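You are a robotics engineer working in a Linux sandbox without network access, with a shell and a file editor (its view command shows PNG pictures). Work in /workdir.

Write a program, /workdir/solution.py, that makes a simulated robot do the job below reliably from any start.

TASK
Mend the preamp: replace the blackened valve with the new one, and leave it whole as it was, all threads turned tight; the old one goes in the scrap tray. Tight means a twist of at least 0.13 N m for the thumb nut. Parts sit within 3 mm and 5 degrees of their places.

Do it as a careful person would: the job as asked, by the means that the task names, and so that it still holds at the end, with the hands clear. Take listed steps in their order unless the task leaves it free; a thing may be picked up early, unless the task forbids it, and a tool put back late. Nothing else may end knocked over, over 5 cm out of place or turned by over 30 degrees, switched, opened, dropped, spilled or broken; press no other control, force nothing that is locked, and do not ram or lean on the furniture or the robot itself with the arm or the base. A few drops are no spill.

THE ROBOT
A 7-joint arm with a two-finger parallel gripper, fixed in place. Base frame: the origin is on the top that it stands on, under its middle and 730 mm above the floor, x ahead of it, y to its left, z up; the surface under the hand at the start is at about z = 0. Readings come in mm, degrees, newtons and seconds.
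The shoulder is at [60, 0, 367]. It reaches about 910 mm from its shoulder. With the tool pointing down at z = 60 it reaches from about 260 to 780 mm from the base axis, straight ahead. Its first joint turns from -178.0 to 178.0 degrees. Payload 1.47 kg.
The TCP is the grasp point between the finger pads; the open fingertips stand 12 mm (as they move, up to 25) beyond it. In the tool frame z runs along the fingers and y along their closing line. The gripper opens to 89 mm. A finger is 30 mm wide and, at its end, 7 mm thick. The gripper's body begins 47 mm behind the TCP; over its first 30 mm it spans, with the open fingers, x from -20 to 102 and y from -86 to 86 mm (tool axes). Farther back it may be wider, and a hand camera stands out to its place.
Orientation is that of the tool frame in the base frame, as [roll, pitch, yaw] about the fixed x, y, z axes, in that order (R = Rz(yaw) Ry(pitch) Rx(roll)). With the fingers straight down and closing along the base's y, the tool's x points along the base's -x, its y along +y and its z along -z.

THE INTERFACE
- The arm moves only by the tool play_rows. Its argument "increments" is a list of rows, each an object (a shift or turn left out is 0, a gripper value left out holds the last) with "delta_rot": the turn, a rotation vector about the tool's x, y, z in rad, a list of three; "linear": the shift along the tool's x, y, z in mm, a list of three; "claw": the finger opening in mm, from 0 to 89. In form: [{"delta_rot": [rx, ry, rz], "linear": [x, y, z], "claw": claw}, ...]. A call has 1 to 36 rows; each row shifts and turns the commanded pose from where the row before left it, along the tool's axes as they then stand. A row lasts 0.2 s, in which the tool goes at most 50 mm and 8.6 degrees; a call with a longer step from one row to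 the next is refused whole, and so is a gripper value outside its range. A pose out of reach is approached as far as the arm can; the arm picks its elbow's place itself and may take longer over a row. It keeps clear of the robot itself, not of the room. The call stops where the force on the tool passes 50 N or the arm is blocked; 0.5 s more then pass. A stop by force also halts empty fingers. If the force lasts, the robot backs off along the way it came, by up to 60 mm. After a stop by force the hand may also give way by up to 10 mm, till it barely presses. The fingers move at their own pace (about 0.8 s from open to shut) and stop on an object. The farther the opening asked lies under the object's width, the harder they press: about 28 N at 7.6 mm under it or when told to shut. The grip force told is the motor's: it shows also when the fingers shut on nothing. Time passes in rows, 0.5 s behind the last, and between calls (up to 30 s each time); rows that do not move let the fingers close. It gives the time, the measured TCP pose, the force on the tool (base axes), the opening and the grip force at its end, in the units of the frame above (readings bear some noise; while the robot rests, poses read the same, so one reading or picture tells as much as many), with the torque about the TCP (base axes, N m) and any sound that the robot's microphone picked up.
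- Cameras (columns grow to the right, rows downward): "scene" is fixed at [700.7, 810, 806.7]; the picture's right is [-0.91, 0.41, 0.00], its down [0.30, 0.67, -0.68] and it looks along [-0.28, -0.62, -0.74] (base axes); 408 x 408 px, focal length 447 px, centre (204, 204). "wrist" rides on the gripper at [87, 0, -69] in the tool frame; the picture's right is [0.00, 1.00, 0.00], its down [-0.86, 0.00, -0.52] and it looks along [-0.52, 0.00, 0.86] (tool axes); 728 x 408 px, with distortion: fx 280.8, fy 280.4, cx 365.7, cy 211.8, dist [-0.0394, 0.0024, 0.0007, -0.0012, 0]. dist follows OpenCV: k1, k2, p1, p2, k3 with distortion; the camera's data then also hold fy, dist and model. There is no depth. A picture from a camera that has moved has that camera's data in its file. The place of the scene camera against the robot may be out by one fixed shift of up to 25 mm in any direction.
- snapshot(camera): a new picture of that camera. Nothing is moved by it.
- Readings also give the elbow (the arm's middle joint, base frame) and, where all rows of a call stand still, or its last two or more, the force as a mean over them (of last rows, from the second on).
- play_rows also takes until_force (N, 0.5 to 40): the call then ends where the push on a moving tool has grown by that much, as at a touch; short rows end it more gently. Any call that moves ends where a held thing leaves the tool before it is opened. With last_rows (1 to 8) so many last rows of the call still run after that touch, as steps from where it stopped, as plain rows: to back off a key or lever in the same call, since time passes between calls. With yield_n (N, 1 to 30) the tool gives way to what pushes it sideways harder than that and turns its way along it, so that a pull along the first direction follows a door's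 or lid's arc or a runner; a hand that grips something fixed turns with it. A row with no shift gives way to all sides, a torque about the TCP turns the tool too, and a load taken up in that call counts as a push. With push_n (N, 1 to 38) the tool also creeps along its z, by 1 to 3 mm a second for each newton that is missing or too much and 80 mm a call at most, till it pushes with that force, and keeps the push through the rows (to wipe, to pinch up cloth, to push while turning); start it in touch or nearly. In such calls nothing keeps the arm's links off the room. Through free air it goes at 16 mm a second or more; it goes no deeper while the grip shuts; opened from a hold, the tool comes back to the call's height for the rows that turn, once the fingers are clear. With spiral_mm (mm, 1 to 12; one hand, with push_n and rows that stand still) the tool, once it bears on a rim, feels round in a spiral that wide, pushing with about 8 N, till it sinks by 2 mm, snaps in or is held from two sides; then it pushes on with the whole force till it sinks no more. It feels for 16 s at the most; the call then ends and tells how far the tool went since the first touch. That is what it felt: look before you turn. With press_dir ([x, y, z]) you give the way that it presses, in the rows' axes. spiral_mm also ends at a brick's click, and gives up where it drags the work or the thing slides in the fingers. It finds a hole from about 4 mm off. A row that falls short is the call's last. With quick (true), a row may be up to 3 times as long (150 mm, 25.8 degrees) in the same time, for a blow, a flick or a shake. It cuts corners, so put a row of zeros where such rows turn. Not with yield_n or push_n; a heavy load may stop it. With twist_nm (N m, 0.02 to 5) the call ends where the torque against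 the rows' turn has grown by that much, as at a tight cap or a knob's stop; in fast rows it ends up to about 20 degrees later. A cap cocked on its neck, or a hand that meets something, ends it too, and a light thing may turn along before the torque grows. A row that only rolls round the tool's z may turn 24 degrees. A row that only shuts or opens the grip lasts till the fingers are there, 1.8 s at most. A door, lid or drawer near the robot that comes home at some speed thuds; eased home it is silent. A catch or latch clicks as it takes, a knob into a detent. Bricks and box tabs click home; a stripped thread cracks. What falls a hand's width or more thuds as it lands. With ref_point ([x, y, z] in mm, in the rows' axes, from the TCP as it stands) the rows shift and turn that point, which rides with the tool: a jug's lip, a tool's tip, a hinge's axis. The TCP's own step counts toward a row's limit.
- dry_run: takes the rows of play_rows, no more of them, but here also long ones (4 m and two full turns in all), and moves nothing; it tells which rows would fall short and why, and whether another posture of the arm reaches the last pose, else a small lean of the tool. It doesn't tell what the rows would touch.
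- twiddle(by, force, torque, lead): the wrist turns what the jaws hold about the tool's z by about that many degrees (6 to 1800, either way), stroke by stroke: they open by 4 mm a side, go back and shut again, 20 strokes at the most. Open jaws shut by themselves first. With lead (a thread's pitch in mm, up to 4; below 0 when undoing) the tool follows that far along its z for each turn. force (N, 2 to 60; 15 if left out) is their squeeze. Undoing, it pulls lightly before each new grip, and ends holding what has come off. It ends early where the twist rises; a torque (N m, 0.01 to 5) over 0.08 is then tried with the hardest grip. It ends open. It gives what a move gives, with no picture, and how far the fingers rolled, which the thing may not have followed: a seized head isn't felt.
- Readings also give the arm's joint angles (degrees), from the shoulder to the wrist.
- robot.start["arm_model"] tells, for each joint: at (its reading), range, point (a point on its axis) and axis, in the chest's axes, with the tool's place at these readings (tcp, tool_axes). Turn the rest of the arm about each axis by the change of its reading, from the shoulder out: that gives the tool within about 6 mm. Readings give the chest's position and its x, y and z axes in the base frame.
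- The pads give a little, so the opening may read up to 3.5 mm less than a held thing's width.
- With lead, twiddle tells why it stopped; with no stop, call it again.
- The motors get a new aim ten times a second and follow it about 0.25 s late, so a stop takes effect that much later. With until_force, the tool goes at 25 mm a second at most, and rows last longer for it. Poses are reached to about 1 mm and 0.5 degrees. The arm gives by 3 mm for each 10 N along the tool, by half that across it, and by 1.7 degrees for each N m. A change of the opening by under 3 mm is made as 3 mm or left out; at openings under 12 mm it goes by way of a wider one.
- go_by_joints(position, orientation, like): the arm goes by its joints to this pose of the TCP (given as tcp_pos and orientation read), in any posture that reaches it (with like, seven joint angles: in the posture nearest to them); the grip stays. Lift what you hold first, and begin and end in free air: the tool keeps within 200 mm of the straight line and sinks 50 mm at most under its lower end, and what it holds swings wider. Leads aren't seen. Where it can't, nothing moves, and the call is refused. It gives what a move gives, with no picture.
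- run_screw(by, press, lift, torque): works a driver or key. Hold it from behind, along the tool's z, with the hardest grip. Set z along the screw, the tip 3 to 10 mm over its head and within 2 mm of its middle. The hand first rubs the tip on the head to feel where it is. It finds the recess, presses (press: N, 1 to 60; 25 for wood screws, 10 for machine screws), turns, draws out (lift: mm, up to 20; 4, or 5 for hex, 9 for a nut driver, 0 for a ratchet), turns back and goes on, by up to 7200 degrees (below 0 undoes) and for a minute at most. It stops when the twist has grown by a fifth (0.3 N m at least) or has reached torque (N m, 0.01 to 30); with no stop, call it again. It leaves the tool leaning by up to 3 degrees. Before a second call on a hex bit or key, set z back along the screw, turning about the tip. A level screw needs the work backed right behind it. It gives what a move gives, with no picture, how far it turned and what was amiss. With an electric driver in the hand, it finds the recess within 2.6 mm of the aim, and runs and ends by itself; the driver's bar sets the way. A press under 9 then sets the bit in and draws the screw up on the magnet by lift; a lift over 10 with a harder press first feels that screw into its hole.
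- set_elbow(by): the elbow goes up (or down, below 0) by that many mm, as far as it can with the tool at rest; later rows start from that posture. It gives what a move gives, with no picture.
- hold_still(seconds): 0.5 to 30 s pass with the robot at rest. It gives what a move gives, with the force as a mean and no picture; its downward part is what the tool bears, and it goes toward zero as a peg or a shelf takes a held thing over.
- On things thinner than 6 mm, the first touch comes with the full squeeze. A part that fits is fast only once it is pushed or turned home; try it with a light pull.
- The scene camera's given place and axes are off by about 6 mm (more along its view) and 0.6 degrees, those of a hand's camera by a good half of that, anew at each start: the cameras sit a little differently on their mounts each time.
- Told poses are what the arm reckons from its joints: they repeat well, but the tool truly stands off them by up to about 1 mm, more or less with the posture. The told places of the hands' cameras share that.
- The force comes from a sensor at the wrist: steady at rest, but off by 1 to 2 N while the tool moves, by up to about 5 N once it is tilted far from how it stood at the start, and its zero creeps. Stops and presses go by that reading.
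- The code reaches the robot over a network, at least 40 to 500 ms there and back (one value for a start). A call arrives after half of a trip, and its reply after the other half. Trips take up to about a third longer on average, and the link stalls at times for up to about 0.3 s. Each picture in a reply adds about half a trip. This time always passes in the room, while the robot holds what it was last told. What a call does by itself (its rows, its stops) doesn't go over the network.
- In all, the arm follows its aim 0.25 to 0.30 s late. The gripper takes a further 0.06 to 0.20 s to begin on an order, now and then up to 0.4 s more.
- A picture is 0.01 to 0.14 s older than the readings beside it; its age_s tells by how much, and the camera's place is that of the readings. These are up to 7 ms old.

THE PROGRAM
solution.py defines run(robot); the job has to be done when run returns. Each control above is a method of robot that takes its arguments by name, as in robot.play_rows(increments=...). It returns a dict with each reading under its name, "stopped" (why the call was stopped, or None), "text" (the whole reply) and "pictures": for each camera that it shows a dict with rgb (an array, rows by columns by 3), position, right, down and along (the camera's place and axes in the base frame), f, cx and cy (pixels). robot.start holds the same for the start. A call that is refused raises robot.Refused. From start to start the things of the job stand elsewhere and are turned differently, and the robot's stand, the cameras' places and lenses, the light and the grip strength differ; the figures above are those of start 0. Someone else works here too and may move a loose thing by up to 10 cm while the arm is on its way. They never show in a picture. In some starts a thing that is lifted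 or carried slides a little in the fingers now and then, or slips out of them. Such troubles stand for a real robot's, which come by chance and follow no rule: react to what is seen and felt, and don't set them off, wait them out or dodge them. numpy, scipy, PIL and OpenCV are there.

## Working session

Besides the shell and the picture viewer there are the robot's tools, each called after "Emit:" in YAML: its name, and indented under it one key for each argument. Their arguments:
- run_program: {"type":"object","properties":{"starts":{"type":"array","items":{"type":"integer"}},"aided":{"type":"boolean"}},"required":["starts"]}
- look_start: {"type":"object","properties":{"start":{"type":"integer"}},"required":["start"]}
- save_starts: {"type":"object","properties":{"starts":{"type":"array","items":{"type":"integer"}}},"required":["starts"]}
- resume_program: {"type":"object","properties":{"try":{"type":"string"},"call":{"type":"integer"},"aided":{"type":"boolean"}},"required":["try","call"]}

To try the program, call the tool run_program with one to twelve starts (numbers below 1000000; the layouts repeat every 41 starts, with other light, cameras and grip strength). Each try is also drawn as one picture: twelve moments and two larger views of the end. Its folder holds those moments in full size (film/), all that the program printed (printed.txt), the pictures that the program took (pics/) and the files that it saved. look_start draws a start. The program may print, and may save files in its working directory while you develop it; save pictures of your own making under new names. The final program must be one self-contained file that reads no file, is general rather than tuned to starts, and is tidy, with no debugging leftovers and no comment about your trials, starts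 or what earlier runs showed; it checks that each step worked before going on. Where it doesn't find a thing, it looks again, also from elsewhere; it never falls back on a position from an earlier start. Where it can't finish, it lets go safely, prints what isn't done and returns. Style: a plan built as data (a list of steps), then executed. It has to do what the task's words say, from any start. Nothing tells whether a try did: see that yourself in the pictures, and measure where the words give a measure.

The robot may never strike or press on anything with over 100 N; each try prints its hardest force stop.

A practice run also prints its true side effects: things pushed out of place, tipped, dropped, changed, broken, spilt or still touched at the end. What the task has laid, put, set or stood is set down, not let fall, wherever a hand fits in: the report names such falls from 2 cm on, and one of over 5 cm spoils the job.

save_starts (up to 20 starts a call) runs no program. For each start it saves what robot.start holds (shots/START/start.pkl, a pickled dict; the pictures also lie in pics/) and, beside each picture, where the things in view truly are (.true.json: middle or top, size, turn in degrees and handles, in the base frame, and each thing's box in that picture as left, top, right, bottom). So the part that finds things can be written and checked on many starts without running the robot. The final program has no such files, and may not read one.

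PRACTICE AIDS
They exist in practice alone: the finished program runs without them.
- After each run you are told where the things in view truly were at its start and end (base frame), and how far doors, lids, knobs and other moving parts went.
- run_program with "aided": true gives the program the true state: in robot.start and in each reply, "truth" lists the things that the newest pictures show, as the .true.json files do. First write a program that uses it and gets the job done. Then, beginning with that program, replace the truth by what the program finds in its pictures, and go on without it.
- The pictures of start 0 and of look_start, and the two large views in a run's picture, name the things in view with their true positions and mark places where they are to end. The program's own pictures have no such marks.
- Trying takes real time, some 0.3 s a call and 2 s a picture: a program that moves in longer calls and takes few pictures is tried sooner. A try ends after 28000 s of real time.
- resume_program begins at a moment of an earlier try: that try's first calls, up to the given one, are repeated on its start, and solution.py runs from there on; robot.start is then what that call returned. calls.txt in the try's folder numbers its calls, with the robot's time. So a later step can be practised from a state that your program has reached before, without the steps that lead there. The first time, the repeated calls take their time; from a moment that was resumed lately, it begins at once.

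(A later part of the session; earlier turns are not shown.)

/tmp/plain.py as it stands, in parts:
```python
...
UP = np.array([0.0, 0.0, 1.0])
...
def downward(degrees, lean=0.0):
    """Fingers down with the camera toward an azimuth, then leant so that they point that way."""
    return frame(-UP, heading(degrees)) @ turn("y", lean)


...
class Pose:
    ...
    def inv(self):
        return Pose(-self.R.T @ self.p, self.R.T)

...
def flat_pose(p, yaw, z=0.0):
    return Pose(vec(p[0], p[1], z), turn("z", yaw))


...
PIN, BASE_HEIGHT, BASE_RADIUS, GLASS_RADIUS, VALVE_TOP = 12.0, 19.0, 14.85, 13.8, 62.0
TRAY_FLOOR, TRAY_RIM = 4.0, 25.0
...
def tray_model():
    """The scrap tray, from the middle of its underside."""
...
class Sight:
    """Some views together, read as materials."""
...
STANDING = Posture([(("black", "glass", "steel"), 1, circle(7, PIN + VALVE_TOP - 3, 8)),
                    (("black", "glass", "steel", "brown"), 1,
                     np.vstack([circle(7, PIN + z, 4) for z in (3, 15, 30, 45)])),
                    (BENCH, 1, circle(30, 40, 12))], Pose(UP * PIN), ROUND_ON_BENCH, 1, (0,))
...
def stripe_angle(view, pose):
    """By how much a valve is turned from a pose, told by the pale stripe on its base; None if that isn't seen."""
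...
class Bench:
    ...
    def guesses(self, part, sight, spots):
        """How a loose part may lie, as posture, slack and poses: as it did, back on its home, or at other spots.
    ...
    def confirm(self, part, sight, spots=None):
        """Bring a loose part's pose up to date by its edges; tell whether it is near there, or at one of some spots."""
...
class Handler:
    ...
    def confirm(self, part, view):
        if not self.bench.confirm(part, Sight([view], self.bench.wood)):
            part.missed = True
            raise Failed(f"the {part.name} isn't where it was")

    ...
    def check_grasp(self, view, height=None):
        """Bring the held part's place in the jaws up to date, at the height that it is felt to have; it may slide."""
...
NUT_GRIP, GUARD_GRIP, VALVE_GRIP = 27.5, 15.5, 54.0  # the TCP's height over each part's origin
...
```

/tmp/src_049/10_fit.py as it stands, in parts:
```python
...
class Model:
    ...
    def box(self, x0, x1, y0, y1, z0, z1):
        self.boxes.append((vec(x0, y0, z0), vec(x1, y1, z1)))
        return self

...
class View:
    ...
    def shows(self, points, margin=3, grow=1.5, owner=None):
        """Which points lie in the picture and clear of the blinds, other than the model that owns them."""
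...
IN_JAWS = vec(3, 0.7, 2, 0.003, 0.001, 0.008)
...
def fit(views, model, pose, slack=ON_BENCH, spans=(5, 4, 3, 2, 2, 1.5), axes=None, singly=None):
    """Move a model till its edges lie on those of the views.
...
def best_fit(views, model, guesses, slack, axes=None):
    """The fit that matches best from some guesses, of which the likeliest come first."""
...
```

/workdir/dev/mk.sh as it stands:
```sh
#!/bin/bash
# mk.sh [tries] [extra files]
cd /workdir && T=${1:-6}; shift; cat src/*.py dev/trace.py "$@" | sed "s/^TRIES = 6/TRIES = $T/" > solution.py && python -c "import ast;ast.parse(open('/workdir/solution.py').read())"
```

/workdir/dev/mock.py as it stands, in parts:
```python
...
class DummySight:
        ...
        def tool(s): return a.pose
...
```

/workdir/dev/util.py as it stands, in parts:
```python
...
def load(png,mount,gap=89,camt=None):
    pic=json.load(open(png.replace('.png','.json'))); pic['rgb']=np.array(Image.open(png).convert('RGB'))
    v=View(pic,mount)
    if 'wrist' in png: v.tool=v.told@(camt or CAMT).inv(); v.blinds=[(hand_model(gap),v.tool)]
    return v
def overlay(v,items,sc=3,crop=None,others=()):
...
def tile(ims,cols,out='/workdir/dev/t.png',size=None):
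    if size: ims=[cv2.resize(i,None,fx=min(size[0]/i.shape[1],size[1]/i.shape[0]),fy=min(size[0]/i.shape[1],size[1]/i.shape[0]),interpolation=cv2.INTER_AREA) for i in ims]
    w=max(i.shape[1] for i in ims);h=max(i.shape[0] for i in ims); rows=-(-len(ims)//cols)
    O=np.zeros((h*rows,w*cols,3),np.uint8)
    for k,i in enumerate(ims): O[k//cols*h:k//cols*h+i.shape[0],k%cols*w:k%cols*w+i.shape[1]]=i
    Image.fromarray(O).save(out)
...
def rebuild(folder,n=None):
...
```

View /workdir/dev/t.png

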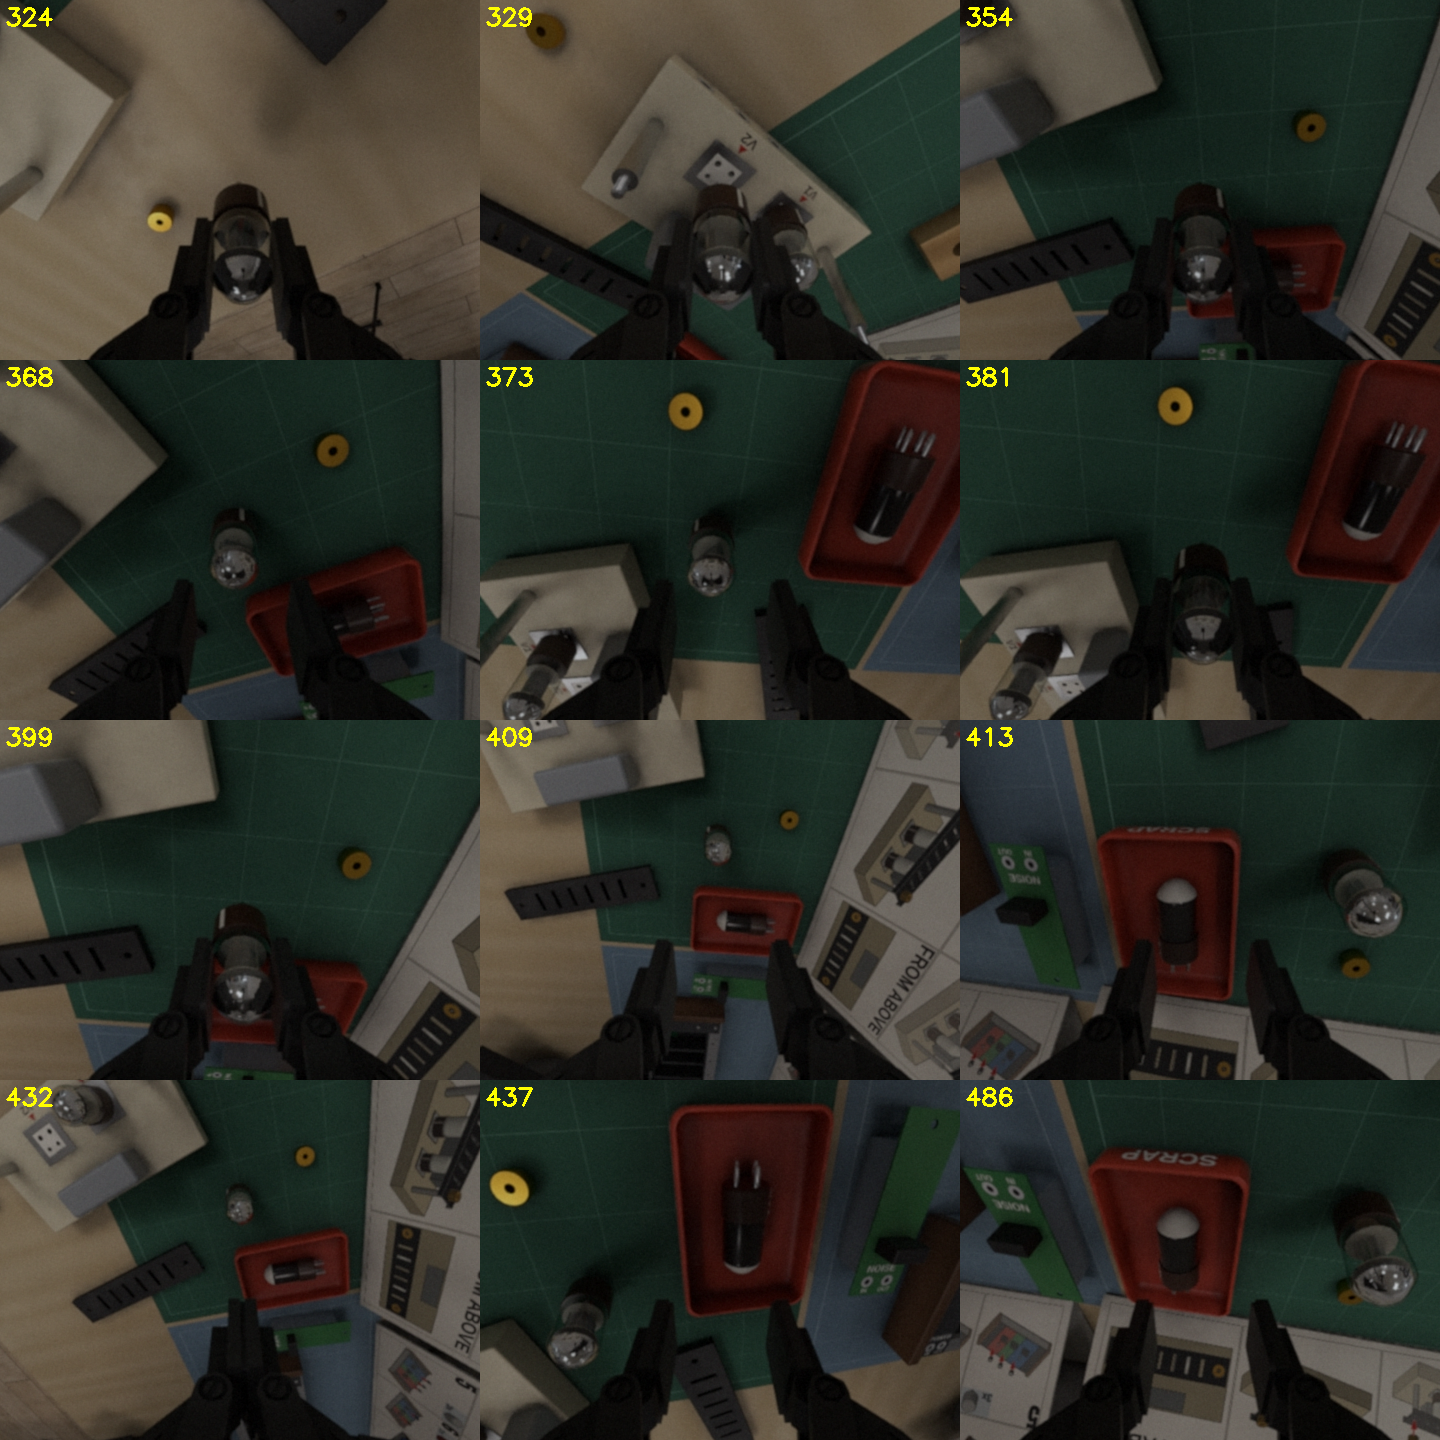

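```bash
cd /workdir && dev/mk.sh && sed -n 18,62p src/12_things.py
```

```text
def guard_model():
    """The guard, from the middle of its top."""
    model = Model().oblong(-96, 96, -22, 22, 0, 6).box(-96, 96, -22, 22, -GUARD_HEIGHT, 0)
    for side in (-1, 1):
        model.line((-96, 22 * side, -GUARD_HEIGHT), (96, 22 * side, -GUARD_HEIGHT), 6)
        for x in (11 * side, 33 * side, 55 * side):
            model.oblong(x - 2.5, x + 2.5, -13, 13, 0, 5)
    return model


def valve_model(cap_height, cap_radius):
    """A valve, from the middle of its base's underside, with z toward its top and its stripe at -y."""
    return (Model().ring(0, 0, 0, BASE_RADIUS, 40).ring(0, 0, BASE_HEIGHT, BASE_RADIUS, 24)
            .ring(0, 0, cap_height, cap_radius, 36).drum(0, 0, -PIN, 0, 9.5)
            .drum(0, 0, 0, BASE_HEIGHT, BASE_RADIUS).drum(0, 0, BASE_HEIGHT, 56, cap_radius)
            .outline(0, 0, 0, BASE_HEIGHT, BASE_RADIUS, 10).outline(0, 0, 23, 46, GLASS_RADIUS, 6))


def tray_model():
    """The scrap tray, from the middle of its underside."""
    model = Model().box(-42, 42, -64, 64, 0, TRAY_FLOOR - 2)
    for side in (-1, 1):
        model.line((44 * side, -56, TRAY_RIM), (44 * side, 56, TRAY_RIM))
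        model.line((-34, 66.5 * side, TRAY_RIM), (34, 66.5 * side, TRAY_RIM))
        model.box(*sorted(side * vec(41, 46)), -68, 68, 0, TRAY_RIM)
        model.box(-46, 46, *sorted(side * vec(63, 68)), 0, TRAY_RIM)
    return model


def preamp_model(guard=False, nuts=(), empty=()):
    """The preamp with or without its guard; nuts and empty sockets are named by their sides."""
    model = Model().oblong(-98, 98, -37, 73, DECK, 6).box(-98, 98, -37, 73, 0, DECK)
    model.box(-39, 39, 40, 71, DECK, 75)
    for side in (-1, 1):
        x = SOCKET * side
        model.oblong(x - 18, x + 18, -18, 18, SOCKET_TOP - 0.1)
        model.loop([(x, -18.7, DECK), (x - 3, -24.5, DECK), (x + 3, -24.5, DECK)], 3)
        model.drum(STUD * side, 0, DECK, 103, 5.4).outline(STUD * side, 0, DECK, 103, 5.4, 8)
        model.drum(STUD * side, 0, 103, STUD_TOP, 2.2)
        if side in empty:
            model.oblong(x - 11, x + 11, -11, 11, SOCKET_TOP)
            for across in (-5.75, 5.75):
                model.ring(x + across, -5.8, SOCKET_TOP, 2.0, 8).ring(x + across, 5.73, SOCKET_TOP, 1.5, 8)
        else:
            model.drum(x, 0, SOCKET_TOP, SOCKET_TOP + VALVE_TOP, 16)
```

Emit:
run_program:
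  starts: [241,245,251]
  aided: false

```text
start 241: the program ran to its end; ended at 884 s after 535 calls; force stops 0; side effects: none; picture: runs/060_start241/film.png
truly, at the start (base frame, mm): valve preamp middle [586.0, 369.0, 58.0], turned 149.0 degrees; valve guard middle [595.0, 385.0, 100.0], turned 149.0 degrees; valve middle [621.0, 370.0, 61.0], turned 149.0 degrees; valve middle [784.0, 297.0, 14.0], turned -141.0 degrees; thumb nut middle [666.0, 343.0, 112.0], turned 149.0 degrees; thumb nut middle [525.0, 427.0, 112.0], turned 149.0 degrees; blackened valve middle [569.0, 400.0, 61.0], turned 149.0 degrees; scrap tray top [566.0, 106.0, 4.0], turned -135.0 degrees
truly, at the end (base frame, mm): valve preamp middle [585.0, 369.0, 58.0], turned 150.0 degrees; valve guard middle [595.0, 384.0, 100.0], turned 149.0 degrees; valve middle [620.0, 369.0, 61.0], turned 150.0 degrees; valve middle [569.0, 399.0, 61.0], turned 150.0 degrees; thumb nut middle [665.0, 343.0, 112.0], turned -115.0 degrees; thumb nut middle [523.0, 425.0, 112.0], turned -125.0 degrees; blackened valve middle [565.0, 99.0, 19.0], turned -140.0 degrees; scrap tray top [566.0, 106.0, 4.0], turned -135.0 degrees; valve block middle [806.0, 354.0, 10.0], turned -130.0 degrees; scrap tray middle [566.0, 106.0, 13.0], turned -135.0 degrees; preamp leaflet middle [791.0, 55.0, 133.0], turned -138.0 degrees
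The preamp is mended.

start 245: the program ran to its end; ended at 976 s after 516 calls; force stops 0; side effects: none; picture: runs/060_start245/film.png
truly, at the start (base frame, mm): valve preamp middle [636.0, 150.0, 58.0], turned -138.0 degrees; valve guard middle [624.0, 164.0, 100.0], turned -138.0 degrees; valve middle [647.0, 184.0, 61.0], turned -138.0 degrees; valve middle [431.0, 109.0, 15.0], turned -53.0 degrees; thumb nut middle [685.0, 218.0, 112.0], turned -138.0 degrees; thumb nut middle [563.0, 109.0, 112.0], turned -138.0 degrees; blackened valve middle [602.0, 143.0, 61.0], turned -138.0 degrees; scrap tray top [495.0, 36.0, 4.0], turned -135.0 degrees; noise module middle [424.0, -38.0, 26.0], turned -138.0 degrees; scrap tray middle [495.0, 36.0, 13.0], turned -135.0 degrees; preamp leaflet middle [739.0, -11.0, 133.0], turned -134.0 degrees; modular synth case middle [245.0, -104.0, 22.0], turned -135.0 degrees; modular synth leaflet middle [406.0, -349.0, 133.0], turned -135.0 degrees
truly, at the end (base frame, mm): valve preamp middle [636.0, 150.0, 58.0], turned -138.0 degrees; valve guard middle [625.0, 163.0, 100.0], turned -138.0 degrees; valve middle [646.0, 184.0, 61.0], turned -138.0 degrees; valve middle [602.0, 144.0, 61.0], turned -138.0 degrees; thumb nut middle [685.0, 219.0, 112.0], turned -78.0 degrees; thumb nut middle [563.0, 109.0, 112.0], turned 43.0 degrees; blackened valve middle [492.0, 36.0, 19.0], turned 35.0 degrees; scrap tray top [491.0, 40.0, 4.0], turned -135.0 degrees; preamp leaflet middle [739.0, -11.0, 133.0], turned -134.0 degrees; valve block middle [715.0, 296.0, 10.0], turned -135.0 degrees; scrap tray middle [491.0, 40.0, 13.0], turned -135.0 degrees; noise module middle [424.0, -38.0, 26.0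], turned -138.0 degrees
The preamp is mended.

start 251: the program ran to its end; ended at 1071 s after 528 calls; force stops 0; side effects: none; picture: runs/060_start251/film.png
truly, at the start (base frame, mm): valve preamp middle [612.0, 388.0, 58.0], turned -111.0 degrees; valve guard middle [595.0, 395.0, 100.0], turned -111.0 degrees; valve middle [605.0, 423.0, 61.0], turned -111.0 degrees; valve middle [750.0, 200.0, 15.0], turned -69.0 degrees; thumb nut middle [623.0, 471.0, 112.0], turned -111.0 degrees; thumb nut middle [566.0, 318.0, 112.0], turned -111.0 degrees; blackened valve middle [584.0, 367.0, 61.0], turned -111.0 degrees; scrap tray top [632.0, 142.0, 4.0], turned 33.0 degrees
truly, at the end (base frame, mm): valve preamp middle [604.0, 385.0, 58.0], turned -111.0 degrees; valve guard middle [587.0, 392.0, 100.0], turned -112.0 degrees; valve middle [598.0, 419.0, 61.0], turned -111.0 degrees; valve middle [576.0, 364.0, 61.0], turned -111.0 degrees; thumb nut middle [616.0, 468.0, 112.0], turned -108.0 degrees; thumb nut middle [558.0, 315.0, 112.0], turned -3.0 degrees; blackened valve middle [628.0, 138.0, 19.0], turned 29.0 degrees; scrap tray top [632.0, 142.0, 4.0], turned 33.0 degrees; valve block middle [822.0, 331.0, 10.0], turned -135.0 degrees; scrap tray middle [632.0, 142.0, 13.0], turned 33.0 degrees
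The preamp is mended.
```

```bash
cd /workdir && awk '/== fit the new valve/,/== put the guard/' runs/060_start241/trace.txt | grep -v "^#.*\(swing\|travel\|grip\)" | sed -e 's/stopped in row \([0-9]*\): the force on the tool changed.*/touch@\1/' -e 's/, /,/g' -e 's/  */ /g' | cut -c1-150 | head -70
```

```text
== fit the new valve 14
#206 look
 best(1) 100 match 0.66 moved [ 0.19 -2.78 -0.15] [3.44 0.13 0. ]
 search [(0.87,[774,320]),(0.7,[788,300]),(0.7,[639,362])]
 search [(0.81,[639,369]),(0.79,[619,325]),(0.75,[786,292]),(0.71,[661,345]),(0.68,[766,320])]
 best(1) 100 match 0.86 moved [-1.38 -1.96 0.33] [2.32 0.54 0. ]
 seen new valve True [772.12 318.49 15.33] -60.58 
#210 look
 best(1) 100 match 0.70 moved [0.17 0.66 0.47] [-0.29 0.19 -0. ]
 search [(0.8,[771,322]),(0.48,[795,313])]
 search [(0.77,[787,176]),(0.72,[824,198]),(0.67,[829,221]),(0.66,[860,237]),(0.6,[789,265])]
 best(45) 100 match 0.84 moved [ 0.59 -2.62 -0.1 ] [3.75 0.05 0. ]
 seen new valve True [771.96 319.6 14.9 ] -60.57 
#211 354.60 come_down<close_on<pick_up [776.5,282.9,67.8] az -63.00 q7 103 F [-0.2,-0.3,0.8] Mz 0.02 gap 43.20 
#212 357.00 touch<touch<come_down {'until_force': 6} [791.3,280.2,37.7] az -63.00 q7 100 F [0.3,-0.5,0.9] Mz 0.03 gap 43.20 
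 hold [-48.36 -0. 8.81] [-43.44 62.56 -46.86]
#214 359.50 pick_up<seize<fetch [791.4,280.9,48.1] az -63.00 q7 100 F [-0.1,-0.1,-0.1] Mz 0.00 gap 28.00 
#215 361.10 pick_up<seize<fetch [770.9,283.4,77.2] az -62.90 q7 103 F [0.0,-0.2,0.1] Mz 0.00 gap 28.00 
#220 look
#221 379.10 touch<touch<set_down {'until_force': 5} [400.3,391.6,47.1] az 134.90 q7 -119 F [0.2,-0.3,0.1] Mz -0.01 gap 28.00 
#222 381.00 touch<touch<set_down {'until_force': 3.0} [400.6,391.9,38.9] az 134.90 q7 -119 F [0.3,-0.5,0.9] Mz 0.01 gap 28.00 STOP touch@7
#223 381.80 release<set_down<set_on_bench [400.5,392.1,39.7] az 134.90 q7 -119 F [0.2,-0.5,-0.2] Mz 0.00 gap 28.00 
#225 384.20 release<set_down<set_on_bench [410.9,380.9,81.5] az 134.90 q7 -118 F [0.2,-0.4,0.3] Mz -0.01 gap 43.60 
#231 look
 best(1) 100 match 0.83 moved [1.9 3.86 0.79] [ 3.34 -0.59 -0. ]
 search [(0.86,[439,364]),(0.59,[426,382]),(0.5,[369,349]),(0.5,[401,329]),(0.48,[448,302])]
 search [(0.73,[400,399]),(0.71,[369,343]),(0.66,[478,382]),(0.64,[531,350]),(0.63,[437,299])]
 best(10) 100 match 0.87 moved [-2.87 5.77 1. ] [ 2.94 -0.56 -0. ]
 seen new valve True [435.7 369.66 16. ] 135.89 
#232 400.10 come_down<close_on<pick_up [378.2,421.3,48.6] az -41.50 q7 147 F [-0.9,-0.2,0.7] Mz 0.10 gap 43.60 
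#233 402.50 touch<touch<come_down {'until_force': 6} [398.3,402.5,29.4] az -41.50 q7 148 F [-0.6,-0.3,1.0] Mz 0.07 gap 43.60 
 hold [17.7 0. 48.64] [-179.99 37.28 0.02]
#235 405.30 pick_up<fetch<stand_up [398.4,403.3,38.5] az -41.50 q7 147 F [-0.2,-0.3,0.7] Mz 0.05 gap 27.60 
#236 406.30 pick_up<fetch<stand_up [369.6,427.4,54.6] az -41.50 q7 146 F [-0.4,-0.8,0.2] Mz 0.08 gap 27.60 
#238 look
 fit 100 match 0.78 moved [ 0.29 -0.36 0.52] [-0.04 0. -0.04]
 best(1) 100 match 0.87 moved [-1.45 1.17 1.24] [0.3 0. 0.27]
 grasp [18.38 0.08 48.71] [-180. 37.28 0.07] vs home
#244 look
#245 420.20 touch<touch<set_down {'until_force': 5} [406.8,403.4,71.0] az -45.10 q7 44 F [0.4,-0.7,-0.2] Mz -0.01 gap 27.60 
#246 422.00 touch<touch<set_down {'until_force': 3.0} [406.6,403.3,63.6] az -45.20 q7 44 F [0.2,-0.9,1.0] Mz -0.01 gap 27.60 STOP touch@6
#247 422.80 release<set_down<set_on_bench [406.7,403.4,64.5] az -45.10 q7 44 F [0.1,-0.4,-0.2] Mz -0.02 gap 27.60 
#249 425.40 release<set_down<set_on_bench [425.7,384.0,100.1] az -45.10 q7 45 F [0.0,-0.6,0.3] Mz -0.04 gap 43.20 
#254 look
 best(1) 100 match 0.68 moved [-1.04 -0.02 -0.07] [-0. 0. 0.]
 search [(0.57,[400,430]),(0.53,[437,314]),(0.52,[413,292]),(0.43,[353,302]),(0.42,[366,349])]
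 search [(0.82,[396,415]),(0.71,[520,384]),(0.7,[547,343]),(0.58,[444,334]),(0.56,[478,312])]
 best(15) 100 match 0.73 moved [-1.05 -1.51 -0.08] [-0. 0. 0.]
 best(15) 100 match 0.17 moved [ 4.75 -9.35 -0.02] [-0. -0. 0.]
 best(45) 100 match 0.57 moved [-3.13 -7.69 0.41] [-5.14 0.55 -0. ]
 best(15) 100 match 0.20 moved [-1.88 -3.53 0.01] [ 0. -0. -0.]
 best(15) 100 match 0.24 moved [ 4.84 -7.13 0. ] [-0. 0. 0.]
 best(45) 100 match 0.35 moved [ 0.48 -10.99 0.03] [-0.83 0.22 -0. ]
 best(45) 100 match 0.42 moved [-7.81 7.43 -0.2 ] [-6.92 -0.18 0. ]
 seen new valve True [395.14 413.8 11.92] -45.15 
 stripe None None []
#259 look
 best(1) 100 match 0.82 moved [1.16 0.25 0.06] [ 0. 0. -0.]
 search [(0.6,[390,429]),(0.5,[346,333]),(0.47,[371,283]),(0.42,[350,305]),(0.4,[443,299])]
 search [(0.85,[395,416]),(0.66,[445,312]),(0.59,[355,366]),(0.58,[454,274]),(0.5,[427,336])]
 best(15) 100 match 0.84 moved [ 1.23 -2.26 0.05] [ 0. 0. -0.]
 seen new valve True [396.37 414.04 12.05] -45.15 
 stripe None None []
#264 look
 best(1) 100 match 0.85 moved [-0.12 1.18 0.1 ] [-0. 0. -0.]
 search [(0.55,[384,407]),(0.49,[339,319])]
 search [(0.92,[360,326]),(0.88,[436,281]),(0.85,[402,303]),(0.8,[379,308]),(0.79,[391,416])]
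 best(15) 100 match 0.37 moved [-2.91 -2.56 -0.02] [-0. -0. 0.]
 seen new valve True [396.25 415.23 12.1 ] -45.15 
 stripe None None []
```

```bash
cd /workdir && cat > dev/c241.py <<'E'
import sys; sys.path.insert(0,'/workdir/dev')
from util import *
J=rebuild('060_start241',300); b=J.bench; mount=J.V[max(J.V)].mount
def view(n,gap): return load(f'/workdir/runs/059_start241/pics/{n}_wrist.png',mount,gap)
b.tray.model=tray_model().box(-30,30,-52,52,0,TRAY_FLOOR+2*BASE_RADIUS)
if b.old in b.parts: b.parts.remove(b.old)
b.held=None; b.guard.pose=flat_pose((432,269),150,10); b.nuts[0].pose=flat_pose((683,180),0); b.nuts[1].pose=flat_pose((450,467),0)
for n,gap in ((364,43),(368,43),(373,43),(409,43),(413,43),(432,0),(437,43),(456,0),(462,43),(480,0),(486,43)):
    v=view(n,gap); s=Sight([v],b.wood)
    b.new.pose,b.new.posture=flat_pose((611,215),0,PIN),STANDING
    rows=[]
    for posture,slack,poses in b.guesses(b.new,s,None):
        pose,m=best_fit([v],b.new.model,poses,slack); rows.append(('S' if posture is STANDING else 'L',np.round(pose.p).astype(int).tolist(),round(float(m),2),bool(b.shows(b.new,pose,s))))
    ok=b.confirm(b.new,s)
    print(n,ok,'S' if b.new.posture is STANDING else 'L',np.round(b.new.pose.p),rows[:5])
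E
python dev/c241.py; sed -n '/^def edge_/,$p' src/10_fit.py | head -0; grep -n "^def \|^class \|    def " src/10_fit.py | tail -12
```

```text
364 True S [610. 212.  12.] [('S', [611, 213, 12], 0.67, True), ('S', [610, 212, 12], 0.76, True), ('S', [595, 321, 88], 0.43, True), ('S', [631, 355, 46], 0.46, False), ('L', [598, 106, 48], 0.73, True)]
368 True S [614. 214.  12.] [('S', [611, 215, 12], 0.44, True), ('S', [614, 214, 12], 0.61, True), ('S', [608, 307, 46], 0.4, True), ('L', [569, 191, 15], 0.49, True), ('L', [597, 124, 48], 0.49, True)]
373 True S [611. 215.  12.] [('S', [611, 215, 12], 0.75, True), ('S', [611, 215, 12], 0.74, True), ('L', [591, 90, 49], 0.44, True), ('S', [598, 102, 46], 0.4, True), ('L', [627, 352, 49], 0.49, True)]
409 True L [593. 104.  49.] [('S', [610, 213, 12], 0.46, True), ('S', [608, 209, 12], 0.65, True), ('S', [519, 235, 12], 0.38, True), ('S', [594, 322, 88], 0.48, True), ('L', [593, 104, 49], 0.69, True)]
413 True S [615. 215.  12.] [('S', [611, 215, 12], 0.5, True), ('S', [510, 226, 12], 0.45, True), ('S', [615, 215, 12], 0.77, True), ('L', [576, 109, 49], 0.6, True), ('S', [605, 96, 46], 0.33, True)]
432 True L [598. 106.  49.] [('S', [610, 213, 12], 0.68, True), ('S', [611, 213, 12], 0.7, True), ('S', [519, 236, 12], 0.41, True), ('S', [593, 320, 88], 0.45, True), ('L', [598, 106, 49], 0.78, True)]
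437 True S [610. 215.  12.] [('S', [610, 215, 12], 0.82, True), ('S', [487, 216, 12], 0.41, True), ('S', [610, 214, 12], 0.8, True), ('S', [502, 207, 12], 0.43, True), ('S', [453, 242, 22], 0.37, True)]
456 True L [599. 105.  48.] [('S', [611, 213, 12], 0.62, True), ('S', [616, 215, 12], 0.69, True), ('S', [517, 233, 12], 0.44, True), ('S', [594, 320, 88], 0.51, True), ('S', [491, 257, 22], 0.4, True)]
462 True S [610. 215.  12.] [('S', [610, 215, 12], 0.87, True), ('S', [506, 205, 12], 0.47, True), ('S', [610, 215, 12], 0.88, True), ('S', [518, 194, 12], 0.49, True), ('S', [537, 174, 14], 0.44, True)]
480 True L [598. 105.  49.] [('S', [610, 213, 12], 0.69, True), ('S', [610, 213, 12], 0.67, True), ('S', [511, 238, 12], 0.38, True), ('S', [601, 315, 88], 0.57, True), ('L', [598, 105, 49], 0.77, True)]
486 True S [614. 215.  12.] [('S', [614, 215, 12], 0.87, True), ('S', [615, 215, 12], 0.86, True), ('S', [612, 84, 46], 0.3, True), ('S', [668, 203, 12], 0.38, True), ('L', [616, 218, 15], 0.53, True)]
196:    def project(self, points):
199:    def rays(self, pixels):
208:    def at_height(self, pixels, z):
212:    def shows(self, points, margin=3, grow=1.5, owner=None):
224:    def sample(self, image, uv):
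231:    def colours(self, points):
235:    def hues(self):
241:    def clear(self):
251:def find_edges(view, uv, normals, span):
268:def edge_rows(view, model, pose, span):
306:def fit(views, model, pose, slack=ON_BENCH, spans=(5, 4, 3, 2, 2, 1.5), axes=None, singly=None):
342:def best_fit(views, model, guesses, slack, axes=None):
```

```bash
cd /workdir && sed -n 251,351p src/10_fit.py; grep -n "^IN_JAWS\|^AT_HOME\|^ROUND_ON\|^ROLLED\|^NEAR_" src/*.py; cat > dev/c241b.py <<'E'
import sys; sys.path.insert(0,'/workdir/dev')
from util import *
J=rebuild('060_start241',300); b=J.bench; mount=J.V[max(J.V)].mount
def view(n,gap): return load(f'/workdir/runs/059_start241/pics/{n}_wrist.png',mount,gap)
b.held=b.new; ims=[]
for seq in ((324,329),(354,),(381,),(399,)):
    b.grasp=Pose(UP*VALVE_GRIP,downward(-90+(-50 if seq[0]<380 else 50))).inv()
    for n in seq:
        v=view(n,27.6); v.blinds.append((b.new.model,v.tool@b.grasp))
        m0=fit([v],b.new.model,v.tool@b.grasp,IN_JAWS,axes=v.tool.R)
        J.check_grasp(v)
        print(n,'first',(v.tool.inv()@m0[0]).p,round(m0[1],2),'->',b.grasp.p,'stripe',stripe_angle(v,v.tool@b.grasp))
        ims.append(overlay(v,[(b.new.model,v.tool@b.grasp)],sc=3,crop=(310,190,430,340)))
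tile(ims,5)
E
python dev/c241b.py; grep -n "grasp\|touch<.*line_up" runs/060_start241/trace.txt | sed -n '/hold\|grasp\|line_up/p' | awk -F: '$1>380' | cut -c1-150 | head -14
```

```text
def find_edges(view, uv, normals, span):
    """The offset along each normal to the likeliest edge within a span, and its strength."""
    steps = np.arange(-span - 1.5, span + 1.6, 0.5)
    tangents = normals[:, ::-1] * (1, -1)
    lines = uv[:, None] + steps[:, None] * normals[:, None]
    profile = sum(view.sample(view.tone, lines + side * tangents[:, None]) for side in (-0.8, 0, 0.8)) / 3
    slope = np.linalg.norm(profile[:, 2:] - profile[:, :-2], axis=2)
    before, middle, after = slope[:, :-2], slope[:, 1:-1], slope[:, 2:]
    offsets = steps[2:-2]
    score = np.where((middle >= before) & (middle > after), np.sqrt(middle), 0)
    score = score * np.exp(-0.5 * (offsets / (0.8 * span)) ** 2)
    at = np.arange(len(uv)), score.argmax(1)
    bend = np.minimum(before[at] - 2 * middle[at] + after[at], -1e-6)
    offset = offsets[at[1]] + np.clip(0.25 * (before[at] - after[at]) / bend, -0.25, 0.25)
    return offset, np.where(score[at] > 0, middle[at], 0)


def edge_rows(view, model, pose, span):
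    """A model's visible edge points: their offsets in pixels, weights and derivatives.

    The derivatives are by the model's pose and by the camera's mount, each in its own axes.
    """
    camera = view.camera
    eye = pose.local(camera.p)
    points, tangents = model.edges(eye)
    world = pose(points)
    keep = view.shows(world, margin=span + 2, owner=model) & ~model.hides(eye, points)
    points, tangents, seen = points[keep], tangents[keep], camera.local(world[keep])
    if not len(points):
        return np.zeros(0), np.zeros(0), np.zeros((0, 12))
    to_camera = camera.R.T @ pose.R
    uv = view.pixels(seen)
    slopes = np.stack([view.pixels(seen + 0.01 * axis) - uv for axis in np.eye(3)], -1) / 0.01
    along = unit(np.einsum("nij,nj->ni", slopes, tangents @ to_camera.T))
    normals = along[:, ::-1] * (1, -1)
    offset, strength = find_edges(view, uv, normals, span)
    by_camera = np.einsum("ni,nij->nj", normals, slopes)
    by_model = by_camera @ to_camera
    rows = np.hstack([by_model, np.cross(points, by_model), -by_camera, -np.cross(seen, by_camera)])
    return offset, np.clip((strength - 0.15) / 0.6, 0, 1), rows


FREE = 1e4
ON_BENCH = vec(FREE, FREE, 1e-3, 1e-5, 1e-5, FREE)
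NEAR_BENCH = vec(FREE, FREE, 1.0, 0.002, 0.002, FREE)
ROUND_ON_BENCH = vec(FREE, FREE, 0.3, 1e-5, 1e-5, 1e-5)
ROLLED_OVER = vec(0.5, 5, 5, 0.2, 0.01, 1e-4)
AT_HOME = vec(0.4, 0.4, 5, 1e-5, 1e-5, 1e-5)
NEAR_HOME = vec(4, 4, 5, 0.01, 0.04, 0.04)
IN_JAWS = vec(3, 0.7, 2, 0.003, 0.001, 0.008)
OFF_BENCH = vec(FREE, FREE, FREE, 0.01, 0.01, FREE)
MOUNT_SLACK = vec(4, 4, 8, 0.008, 0.008, 0.008)
POSE_SLACK = vec(0.25, 0.25, 0.25, 0.0006, 0.0006, 0.0006)


def fit(views, model, pose, slack=ON_BENCH, spans=(5, 4, 3, 2, 2, 1.5), axes=None, singly=None):
    """Move a model till its edges lie on those of the views.

    slack says how far the pose may stray from the guess, along and about some axes (by default its own).
    Given the model's poses as the views show it singly, their shared mount is fitted as well.
    Returns the pose and the share of the model's edge points that found an edge.
    """
    guess, mount, match = pose, views[0].mount, 0.0
    count = 12 if singly else 6
    spread = np.eye(12)
    if axes is not None:
        spread[:3, :3] = spread[3:6, 3:6] = guess.R.T @ axes
    prior = (spread * np.r_[slack, MOUNT_SLACK] ** -2.0 @ spread.T)[:count, :count]
    for span in spans:
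        normal, pull = prior, -prior @ np.r_[guess.way_to(pose), mount][:count]
        found = []
        for view, shown in zip(views, singly or [pose] * len(views)):
            offset, weight, rows = edge_rows(view, model, shown, span)
            found.append((np.abs(offset) < 1.0) & (weight > 0.1))
            weight = weight / (1 + (offset / (0.35 * span)) ** 2) / (0.4 * span) ** 2
            if singly:
                offset = offset + rows[:, :6] @ pose.way_to(shown)
            block, wish = rows.T @ (rows * weight[:, None]), rows.T @ (weight * offset)
            if len(views) > 1:
                # Each view's own pose is a little off, which limits what it can tell.
                lost = block[:, 6:] @ np.linalg.inv(block[6:, 6:] + np.diag(POSE_SLACK ** -2.0))
                block, wish = block - lost @ block[6:], wish - lost @ wish[6:]
            normal, pull = normal + block[:count, :count], pull + wish[:count]
        step = np.linalg.solve(normal, pull)
        pose, singly = pose.nudged(step[:6]), None
        mount[:count - 6] += step[6:]
        found = np.concatenate(found)
        match = found.sum() / max(len(found), 12)
    return pose, match


def best_fit(views, model, guesses, slack, axes=None):
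    """The fit that matches best from some guesses, of which the likeliest come first."""
    best = guesses[0], 0.0
    for guess in guesses:
        best = max(best, fit(views, model, guess, slack, axes=axes), key=lambda entry: entry[1])
        if best[1] > 0.85:
            break
    return best


src/10_fit.py:295:NEAR_BENCH = vec(FREE, FREE, 1.0, 0.002, 0.002, FREE)
src/10_fit.py:296:ROUND_ON_BENCH = vec(FREE, FREE, 0.3, 1e-5, 1e-5, 1e-5)
src/10_fit.py:297:ROLLED_OVER = vec(0.5, 5, 5, 0.2, 0.01, 1e-4)
src/10_fit.py:298:AT_HOME = vec(0.4, 0.4, 5, 1e-5, 1e-5, 1e-5)
src/10_fit.py:299:NEAR_HOME = vec(4, 4, 5, 0.01, 0.04, 0.04)
src/10_fit.py:300:IN_JAWS = vec(3, 0.7, 2, 0.003, 0.001, 0.008)
324 first [-0.18  0.87 54.29] 0.42 -> [ 5.41  1.52 48.03] stripe -93.03093002844531
329 first [ 3.82  2.11 49.99] 0.63 -> [ 1.18  2.48 54.69] stripe -91.83729979814387
354 first [-1.08  1.1  56.18] 0.45 -> [-2.35  1.66 60.38] stripe -100.03148005703656
381 first [ 3.03  1.99 51.22] 0.68 -> [ 2.03  2.08 53.45] stripe 91.07020551690567
399 first [ 0.99  1.98 54.74] 0.71 -> [ 0.99  1.98 54.74] stripe 91.43938361245966
427:   grasp [ 0.71  0.2  15.34] [-179.98   -0.24    0.13] vs home
431:#335 550.20 touch<touch<line_up {'until_force': 3.0} [598.8, 387.1, 132.9] az 149.40 q7 -113 F [0.2, -0.6, 0.2] Mz 0.03 gap 44.00 STOP stopped in 
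434:   grasp [ 0.66  0.21 15.49] [-179.98   -0.3     0.15] vs home [-0.76 -3.17 12.01]
465:   grasp [-1.6   0.35 29.58] [179.9  -0.  -90. ] vs home
475:#362 593.10 touch<touch<line_up {'until_force': 3.0} [669.4, 343.2, 142.9] az 58.70 q7 -29 F [0.3, -0.5, 0.4] Mz 0.01 gap 19.60 STOP stopped in ro
478:   grasp [-0.63  0.25 28.72] [179.89  -0.   -90.  ] vs home [-2.58 -1.23  9.6 ]
579:   grasp [-0.47  0.13 28.1 ] [179.89   0.   -90.  ] vs home
583:#450 739.70 touch<touch<line_up {'until_force': 3.0} [528.7, 427.3, 142.2] az 58.90 q7 -16 F [0.8, 0.0, 0.4] Mz 0.01 gap 19.60 STOP stopped in row
587:   grasp [ 0.48  0.1  26.8 ] [179.89   0.01 -90.  ] vs home [-2.51 -1.76  9.6 ]
594:   grasp [ 0.72  0.18 26.7 ] [179.88   0.02 -90.  ] vs home [-0.14 -0.59  9.6 ]
```

View /workdir/dev/t.png

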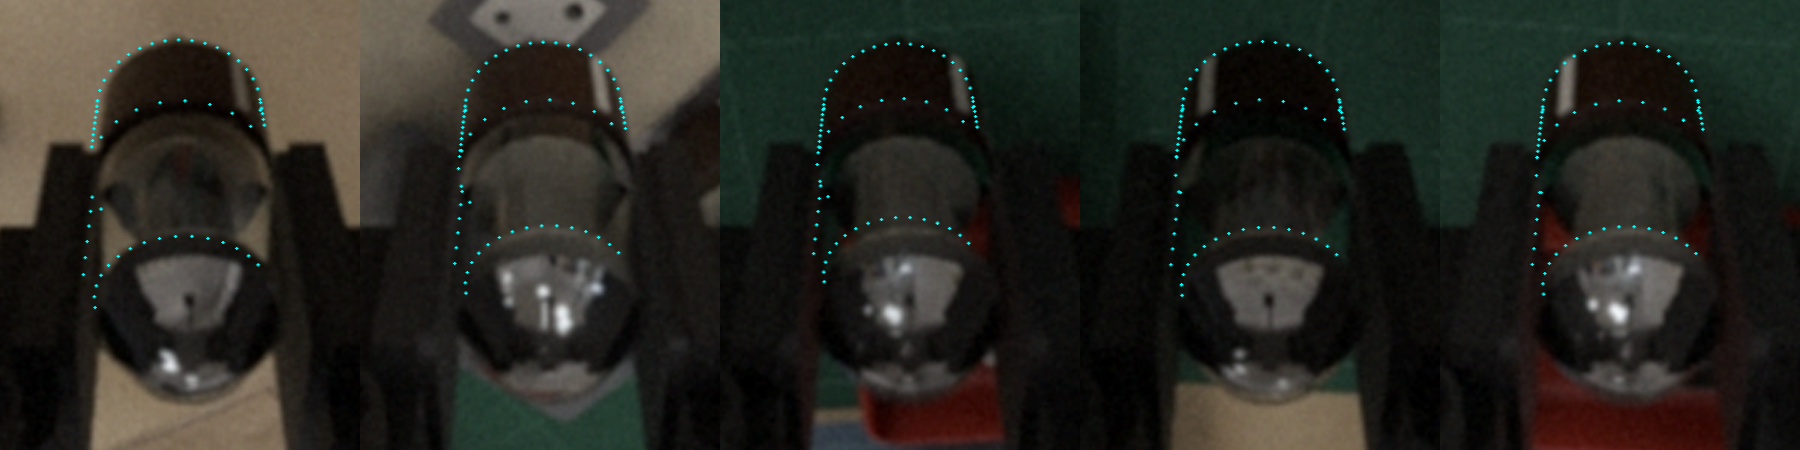

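```bash
cd /workdir && cat > dev/c241b.py <<'E'
import sys; sys.path.insert(0,'/workdir/dev')
from util import *
J=rebuild('060_start241',300); b=J.bench; w=J.V[max(J.V)]; mount=w.mount; camt=w.tool.inv()@w.told
def view(n,gap): return load(f'/workdir/runs/059_start241/pics/{n}_wrist.png',mount,gap,camt)
b.held=b.new; ims=[]
for seq in ((324,329),(354,),(381,),(399,)):
    b.grasp=Pose(UP*VALVE_GRIP,downward(-90+(40 if seq[0]<380 else -40))).inv()
    for n in seq:
        v=view(n,27.6); v.blinds.append((b.new.model,v.tool@b.grasp))
        m0=fit([v],b.new.model,v.tool@b.grasp,IN_JAWS,axes=v.tool.R)
        J.check_grasp(v)
        print(n,'first',(v.tool.inv()@m0[0]).p,round(m0[1],2),'->',b.grasp.p,round(fit([v],b.new.model,v.tool@b.grasp,IN_JAWS,spans=(1.5,),axes=v.tool.R)[1],2),'stripe',stripe_angle(v,v.tool@b.grasp))
E
python dev/c241b.py; python - <<'E'
# how far the pictured grasp moved from the nominal one, and how far the felt height then corrected it
import glob,re,numpy as np
rows=[]
for f in sorted(glob.glob('/workdir/runs/*/trace.txt')):
    run=f.split('/')[-2]
    if int(run[:3])<44: continue
    s=open(f).read()
    if '== fit the new valve' not in s: continue
    s=s.split('== fit the new valve')[1].split('== put the guard')[0]
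    seq=[]
    for l in s.splitlines():
        m=re.match(r'\s+(hold|grasp) \[(.*?)\] \[(.*?)\](.*)',l)
        if m:
            p=np.array(m.group(2).split(),float); r=np.array(m.group(3).split(),float)
            if m.group(1)=='hold': seq=[p] if abs(r[1])<3 else []
            elif seq:
                seq.append(p)
                if '[' in m.group(4): rows.append((run,seq[0],seq[-2],seq[-1])); seq=[]
    if 'no rim' in s: print(run,'no rim')
d=np.array([[r[2][2]-r[3][2], r[1][2]-r[3][2]] for r in rows])
print(len(d),'pictured-felt z: pct',np.percentile(d[:,0],[0,2,10,50,90,98,100]).round(1),'nominal-felt',np.percentile(d[:,1],[0,2,10,50,90,98,100]).round(1))
for r in rows:
    if abs(r[2][2]-r[3][2])>2 or abs(r[1][2]-r[3][2])>2: print(*r)
E
```

```text
324 first [ 0.68  0.2  53.5 ] 0.86 -> [ 0.68  0.2  53.5 ] 0.86 stripe -0.8300686757343101
329 first [ 0.71  0.25 53.53] 0.56 -> [-1.18  0.45 57.  ] 0.78 stripe -1.5227897537772606
354 first [-0.49  0.22 56.06] 0.77 -> [-0.49  0.22 56.06] 0.77 stripe -1.6530097749373454
381 first [ 1.15 -0.02 52.77] 0.86 -> [ 1.15 -0.02 52.77] 0.86 stripe 0.6113991113552402
399 first [-0.26  0.09 55.65] 0.81 -> [-0.26  0.09 55.65] 0.81 stripe 2.2328189633880413
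86 pictured-felt z: pct [-2.1 -1.8 -1.4 -0.5  0.9  1.6  2.7] nominal-felt [-9.1 -6.6 -0.7  0.4  0.7  1.3  1.8]
045_start103 [ 0.1  -0.   53.92] [ 1.2   0.06 56.22] [ 4.900e-01 -1.000e-02  5.752e+01]
047_start120 [ 0.52 -0.   53.96] [ 1.19 -0.16 51.57] [ 0.29 -0.31 53.7 ]
049_start143 [-0.   -0.   53.59] [7.500e-01 6.000e-02 6.179e+01] [ 0.4  -0.   62.71]
049_start147 [ 0.45  0.   53.76] [ 9.300e-01 -4.000e-02  5.808e+01] [-0.17 -0.22 59.86]
051_start149 [-0.26  0.   54.08] [-0.11  0.2  57.73] [-0.07  0.14 57.69]
051_start150 [ 0.21  0.   53.91] [9.900e-01 1.000e-02 6.006e+01] [ 0.6   0.12 60.43]
058_start237 [ 0.21  0.   54.71] [-5.000e-02  1.200e-01  6.102e+01] [-0.44  0.13 61.44]
060_start241 [ 0.07  0.   53.62] [-0.7   0.33 55.66] [ 0.45  0.1  52.92]
```

```bash
cd /workdir && awk '/== fit the new valve/,/== put the guard/' runs/060_start245/trace.txt | grep -v "search\|best(\|^#.*\(swing\|travel\)" | sed -e 's/stopped in row \([0-9]*\): the force on the tool changed.*/touch@\1/' -e 's/, /,/g' -e 's/  */ /g' | cut -c1-140 | head -14; grep "seen scrap" runs/060_start245/trace.txt | cut -c1-80; awk '$1>=200 && $1<=300' runs/059_start245/calls.txt | awk '{printf "%s:%s ", $1, substr($4,1,2)}'; echo; python - <<'E'
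import glob,json,numpy as np
for f in sorted(glob.glob('/workdir/runs/059_start245/pics/*_wrist.json'))[16:46]:
    j=json.load(open(f)); print(f.split('/')[-1][:3], np.round(j['position']).astype(int).tolist(), end=' | ')
E
```

```text
== fit the new valve 11
#205 look
 seen new valve True [445.35 128.09 15.11] -124.39 
#209 look
 seen new valve True [446.23 128.66 14.87] -127.38 
#210 408.40 come_down<close_on<pick_up [428.3,118.6,65.0] az -124.20 q7 27 F [-0.1,-0.2,0.0] Mz 0.02 gap 43.20 
#211 411.00 touch<touch<come_down {'until_force': 6} [439.3,123.7,35.6] az -124.20 q7 25 F [-0.4,-0.9,2.2] Mz 0.00 gap 43.60 
#212 412.50 grip<shut_on<close_on [440.1,123.7,37.3] az -124.20 q7 24 F [1.0,-0.7,7.0] Mz 0.02 gap 30.70 
 hold [-0.25 -0. 23.67] [-147.4 71.09 -145.94]
#213 413.70 pick_up<seize<fetch [438.5,123.7,43.7] az -124.40 q7 26 F [-0.4,-0.3,-0.4] Mz 0.01 gap 30.70 
#214 414.70 pick_up<seize<fetch [423.5,117.1,76.4] az -124.30 q7 28 F [0.3,-0.4,-0.5] Mz 0.02 gap 30.40 
#219 look
#220 431.10 touch<touch<set_down {'until_force': 5} [413.7,183.1,46.0] az 89.80 q7 -34 F [-0.2,-0.1,-0.3] Mz 0.03 gap 30.40 
#221 433.40 touch<touch<set_down {'until_force': 3.0} [414.0,182.8,37.5] az 89.80 q7 -33 F [0.0,0.0,0.8] Mz 0.00 gap 30.40 STOP touch@7
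   seen scrap tray True [491.06  34.48   0.  ] -134.50 
   seen scrap tray True [495.77  33.95  -0.  ] -135.18 
   seen scrap tray True [496.05  33.38  -0.  ] -134.93 
   seen scrap tray True [492.11  37.36  -0.  ] -135.02 
200:pl 201:pl 202:go 203:ho 204:sn 205:go 206:ho 207:sn 208:go 209:pl 210:ho 211:sn 212:pl 213:pl 214:pl 215:pl 216:pl 217:pl 218:go 219:ho 220:sn 221:go 222:ho 223:sn 224:go 225:ho 226:sn 227:go 228:ho 229:sn 230:go 231:ho 232:sn 233:go 234:pl 235:pl 236:ho 237:sn 238:pl 239:pl 240:pl 241:pl 242:pl 243:pl 244:go 245:ho 246:sn 247:go 248:ho 249:sn 250:go 251:ho 252:sn 253:go 254:ho 255:sn 256:go 257:ho 258:sn 259:go 260:pl 261:pl 262:ho 263:sn 264:pl 265:pl 266:pl 267:pl 268:pl 269:pl 270:go 271:ho 272:sn 273:go 274:ho 275:sn 276:go 277:ho 278:sn 279:go 280:ho 281:sn 282:go 283:ho 284:sn 285:go 286:pl 287:pl 288:ho 289:sn 290:pl 291:pl 292:pl 293:pl 294:pl 295:pl 296:go 297:pl 298:ho 299:sn 300:pl 
221 [644, 223, 206] | 231 [537, 108, 292] | 244 [558, -26, 292] | 248 [494, 46, 294] | 252 [357, 39, 115] | 262 [368, 345, 494] | 265 [614, 298, 485] | 268 [517, 68, 494] | 272 [467, 218, 467] | 275 [510, 153, 294] | 281 [479, 202, 144] | 290 [368, 345, 494] | 293 [612, 298, 486] | 296 [516, 67, 494] | 300 [465, 220, 468] | 303 [510, 154, 294] | 309 [502, 222, 116] | 318 [368, 345, 494] | 321 [614, 299, 486] | 324 [517, 68, 494] | 328 [467, 219, 467] | 331 [510, 153, 294] | 336 [452, 175, 168] | 347 [338, 322, 173] | 358 [407, 199, 170] | 365 [406, 198, 169] | 371 [351, 309, 102] | 382 [490, 241, 181] | 387 [492, 158, 181] | 394 [491, 158, 181] | 
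```

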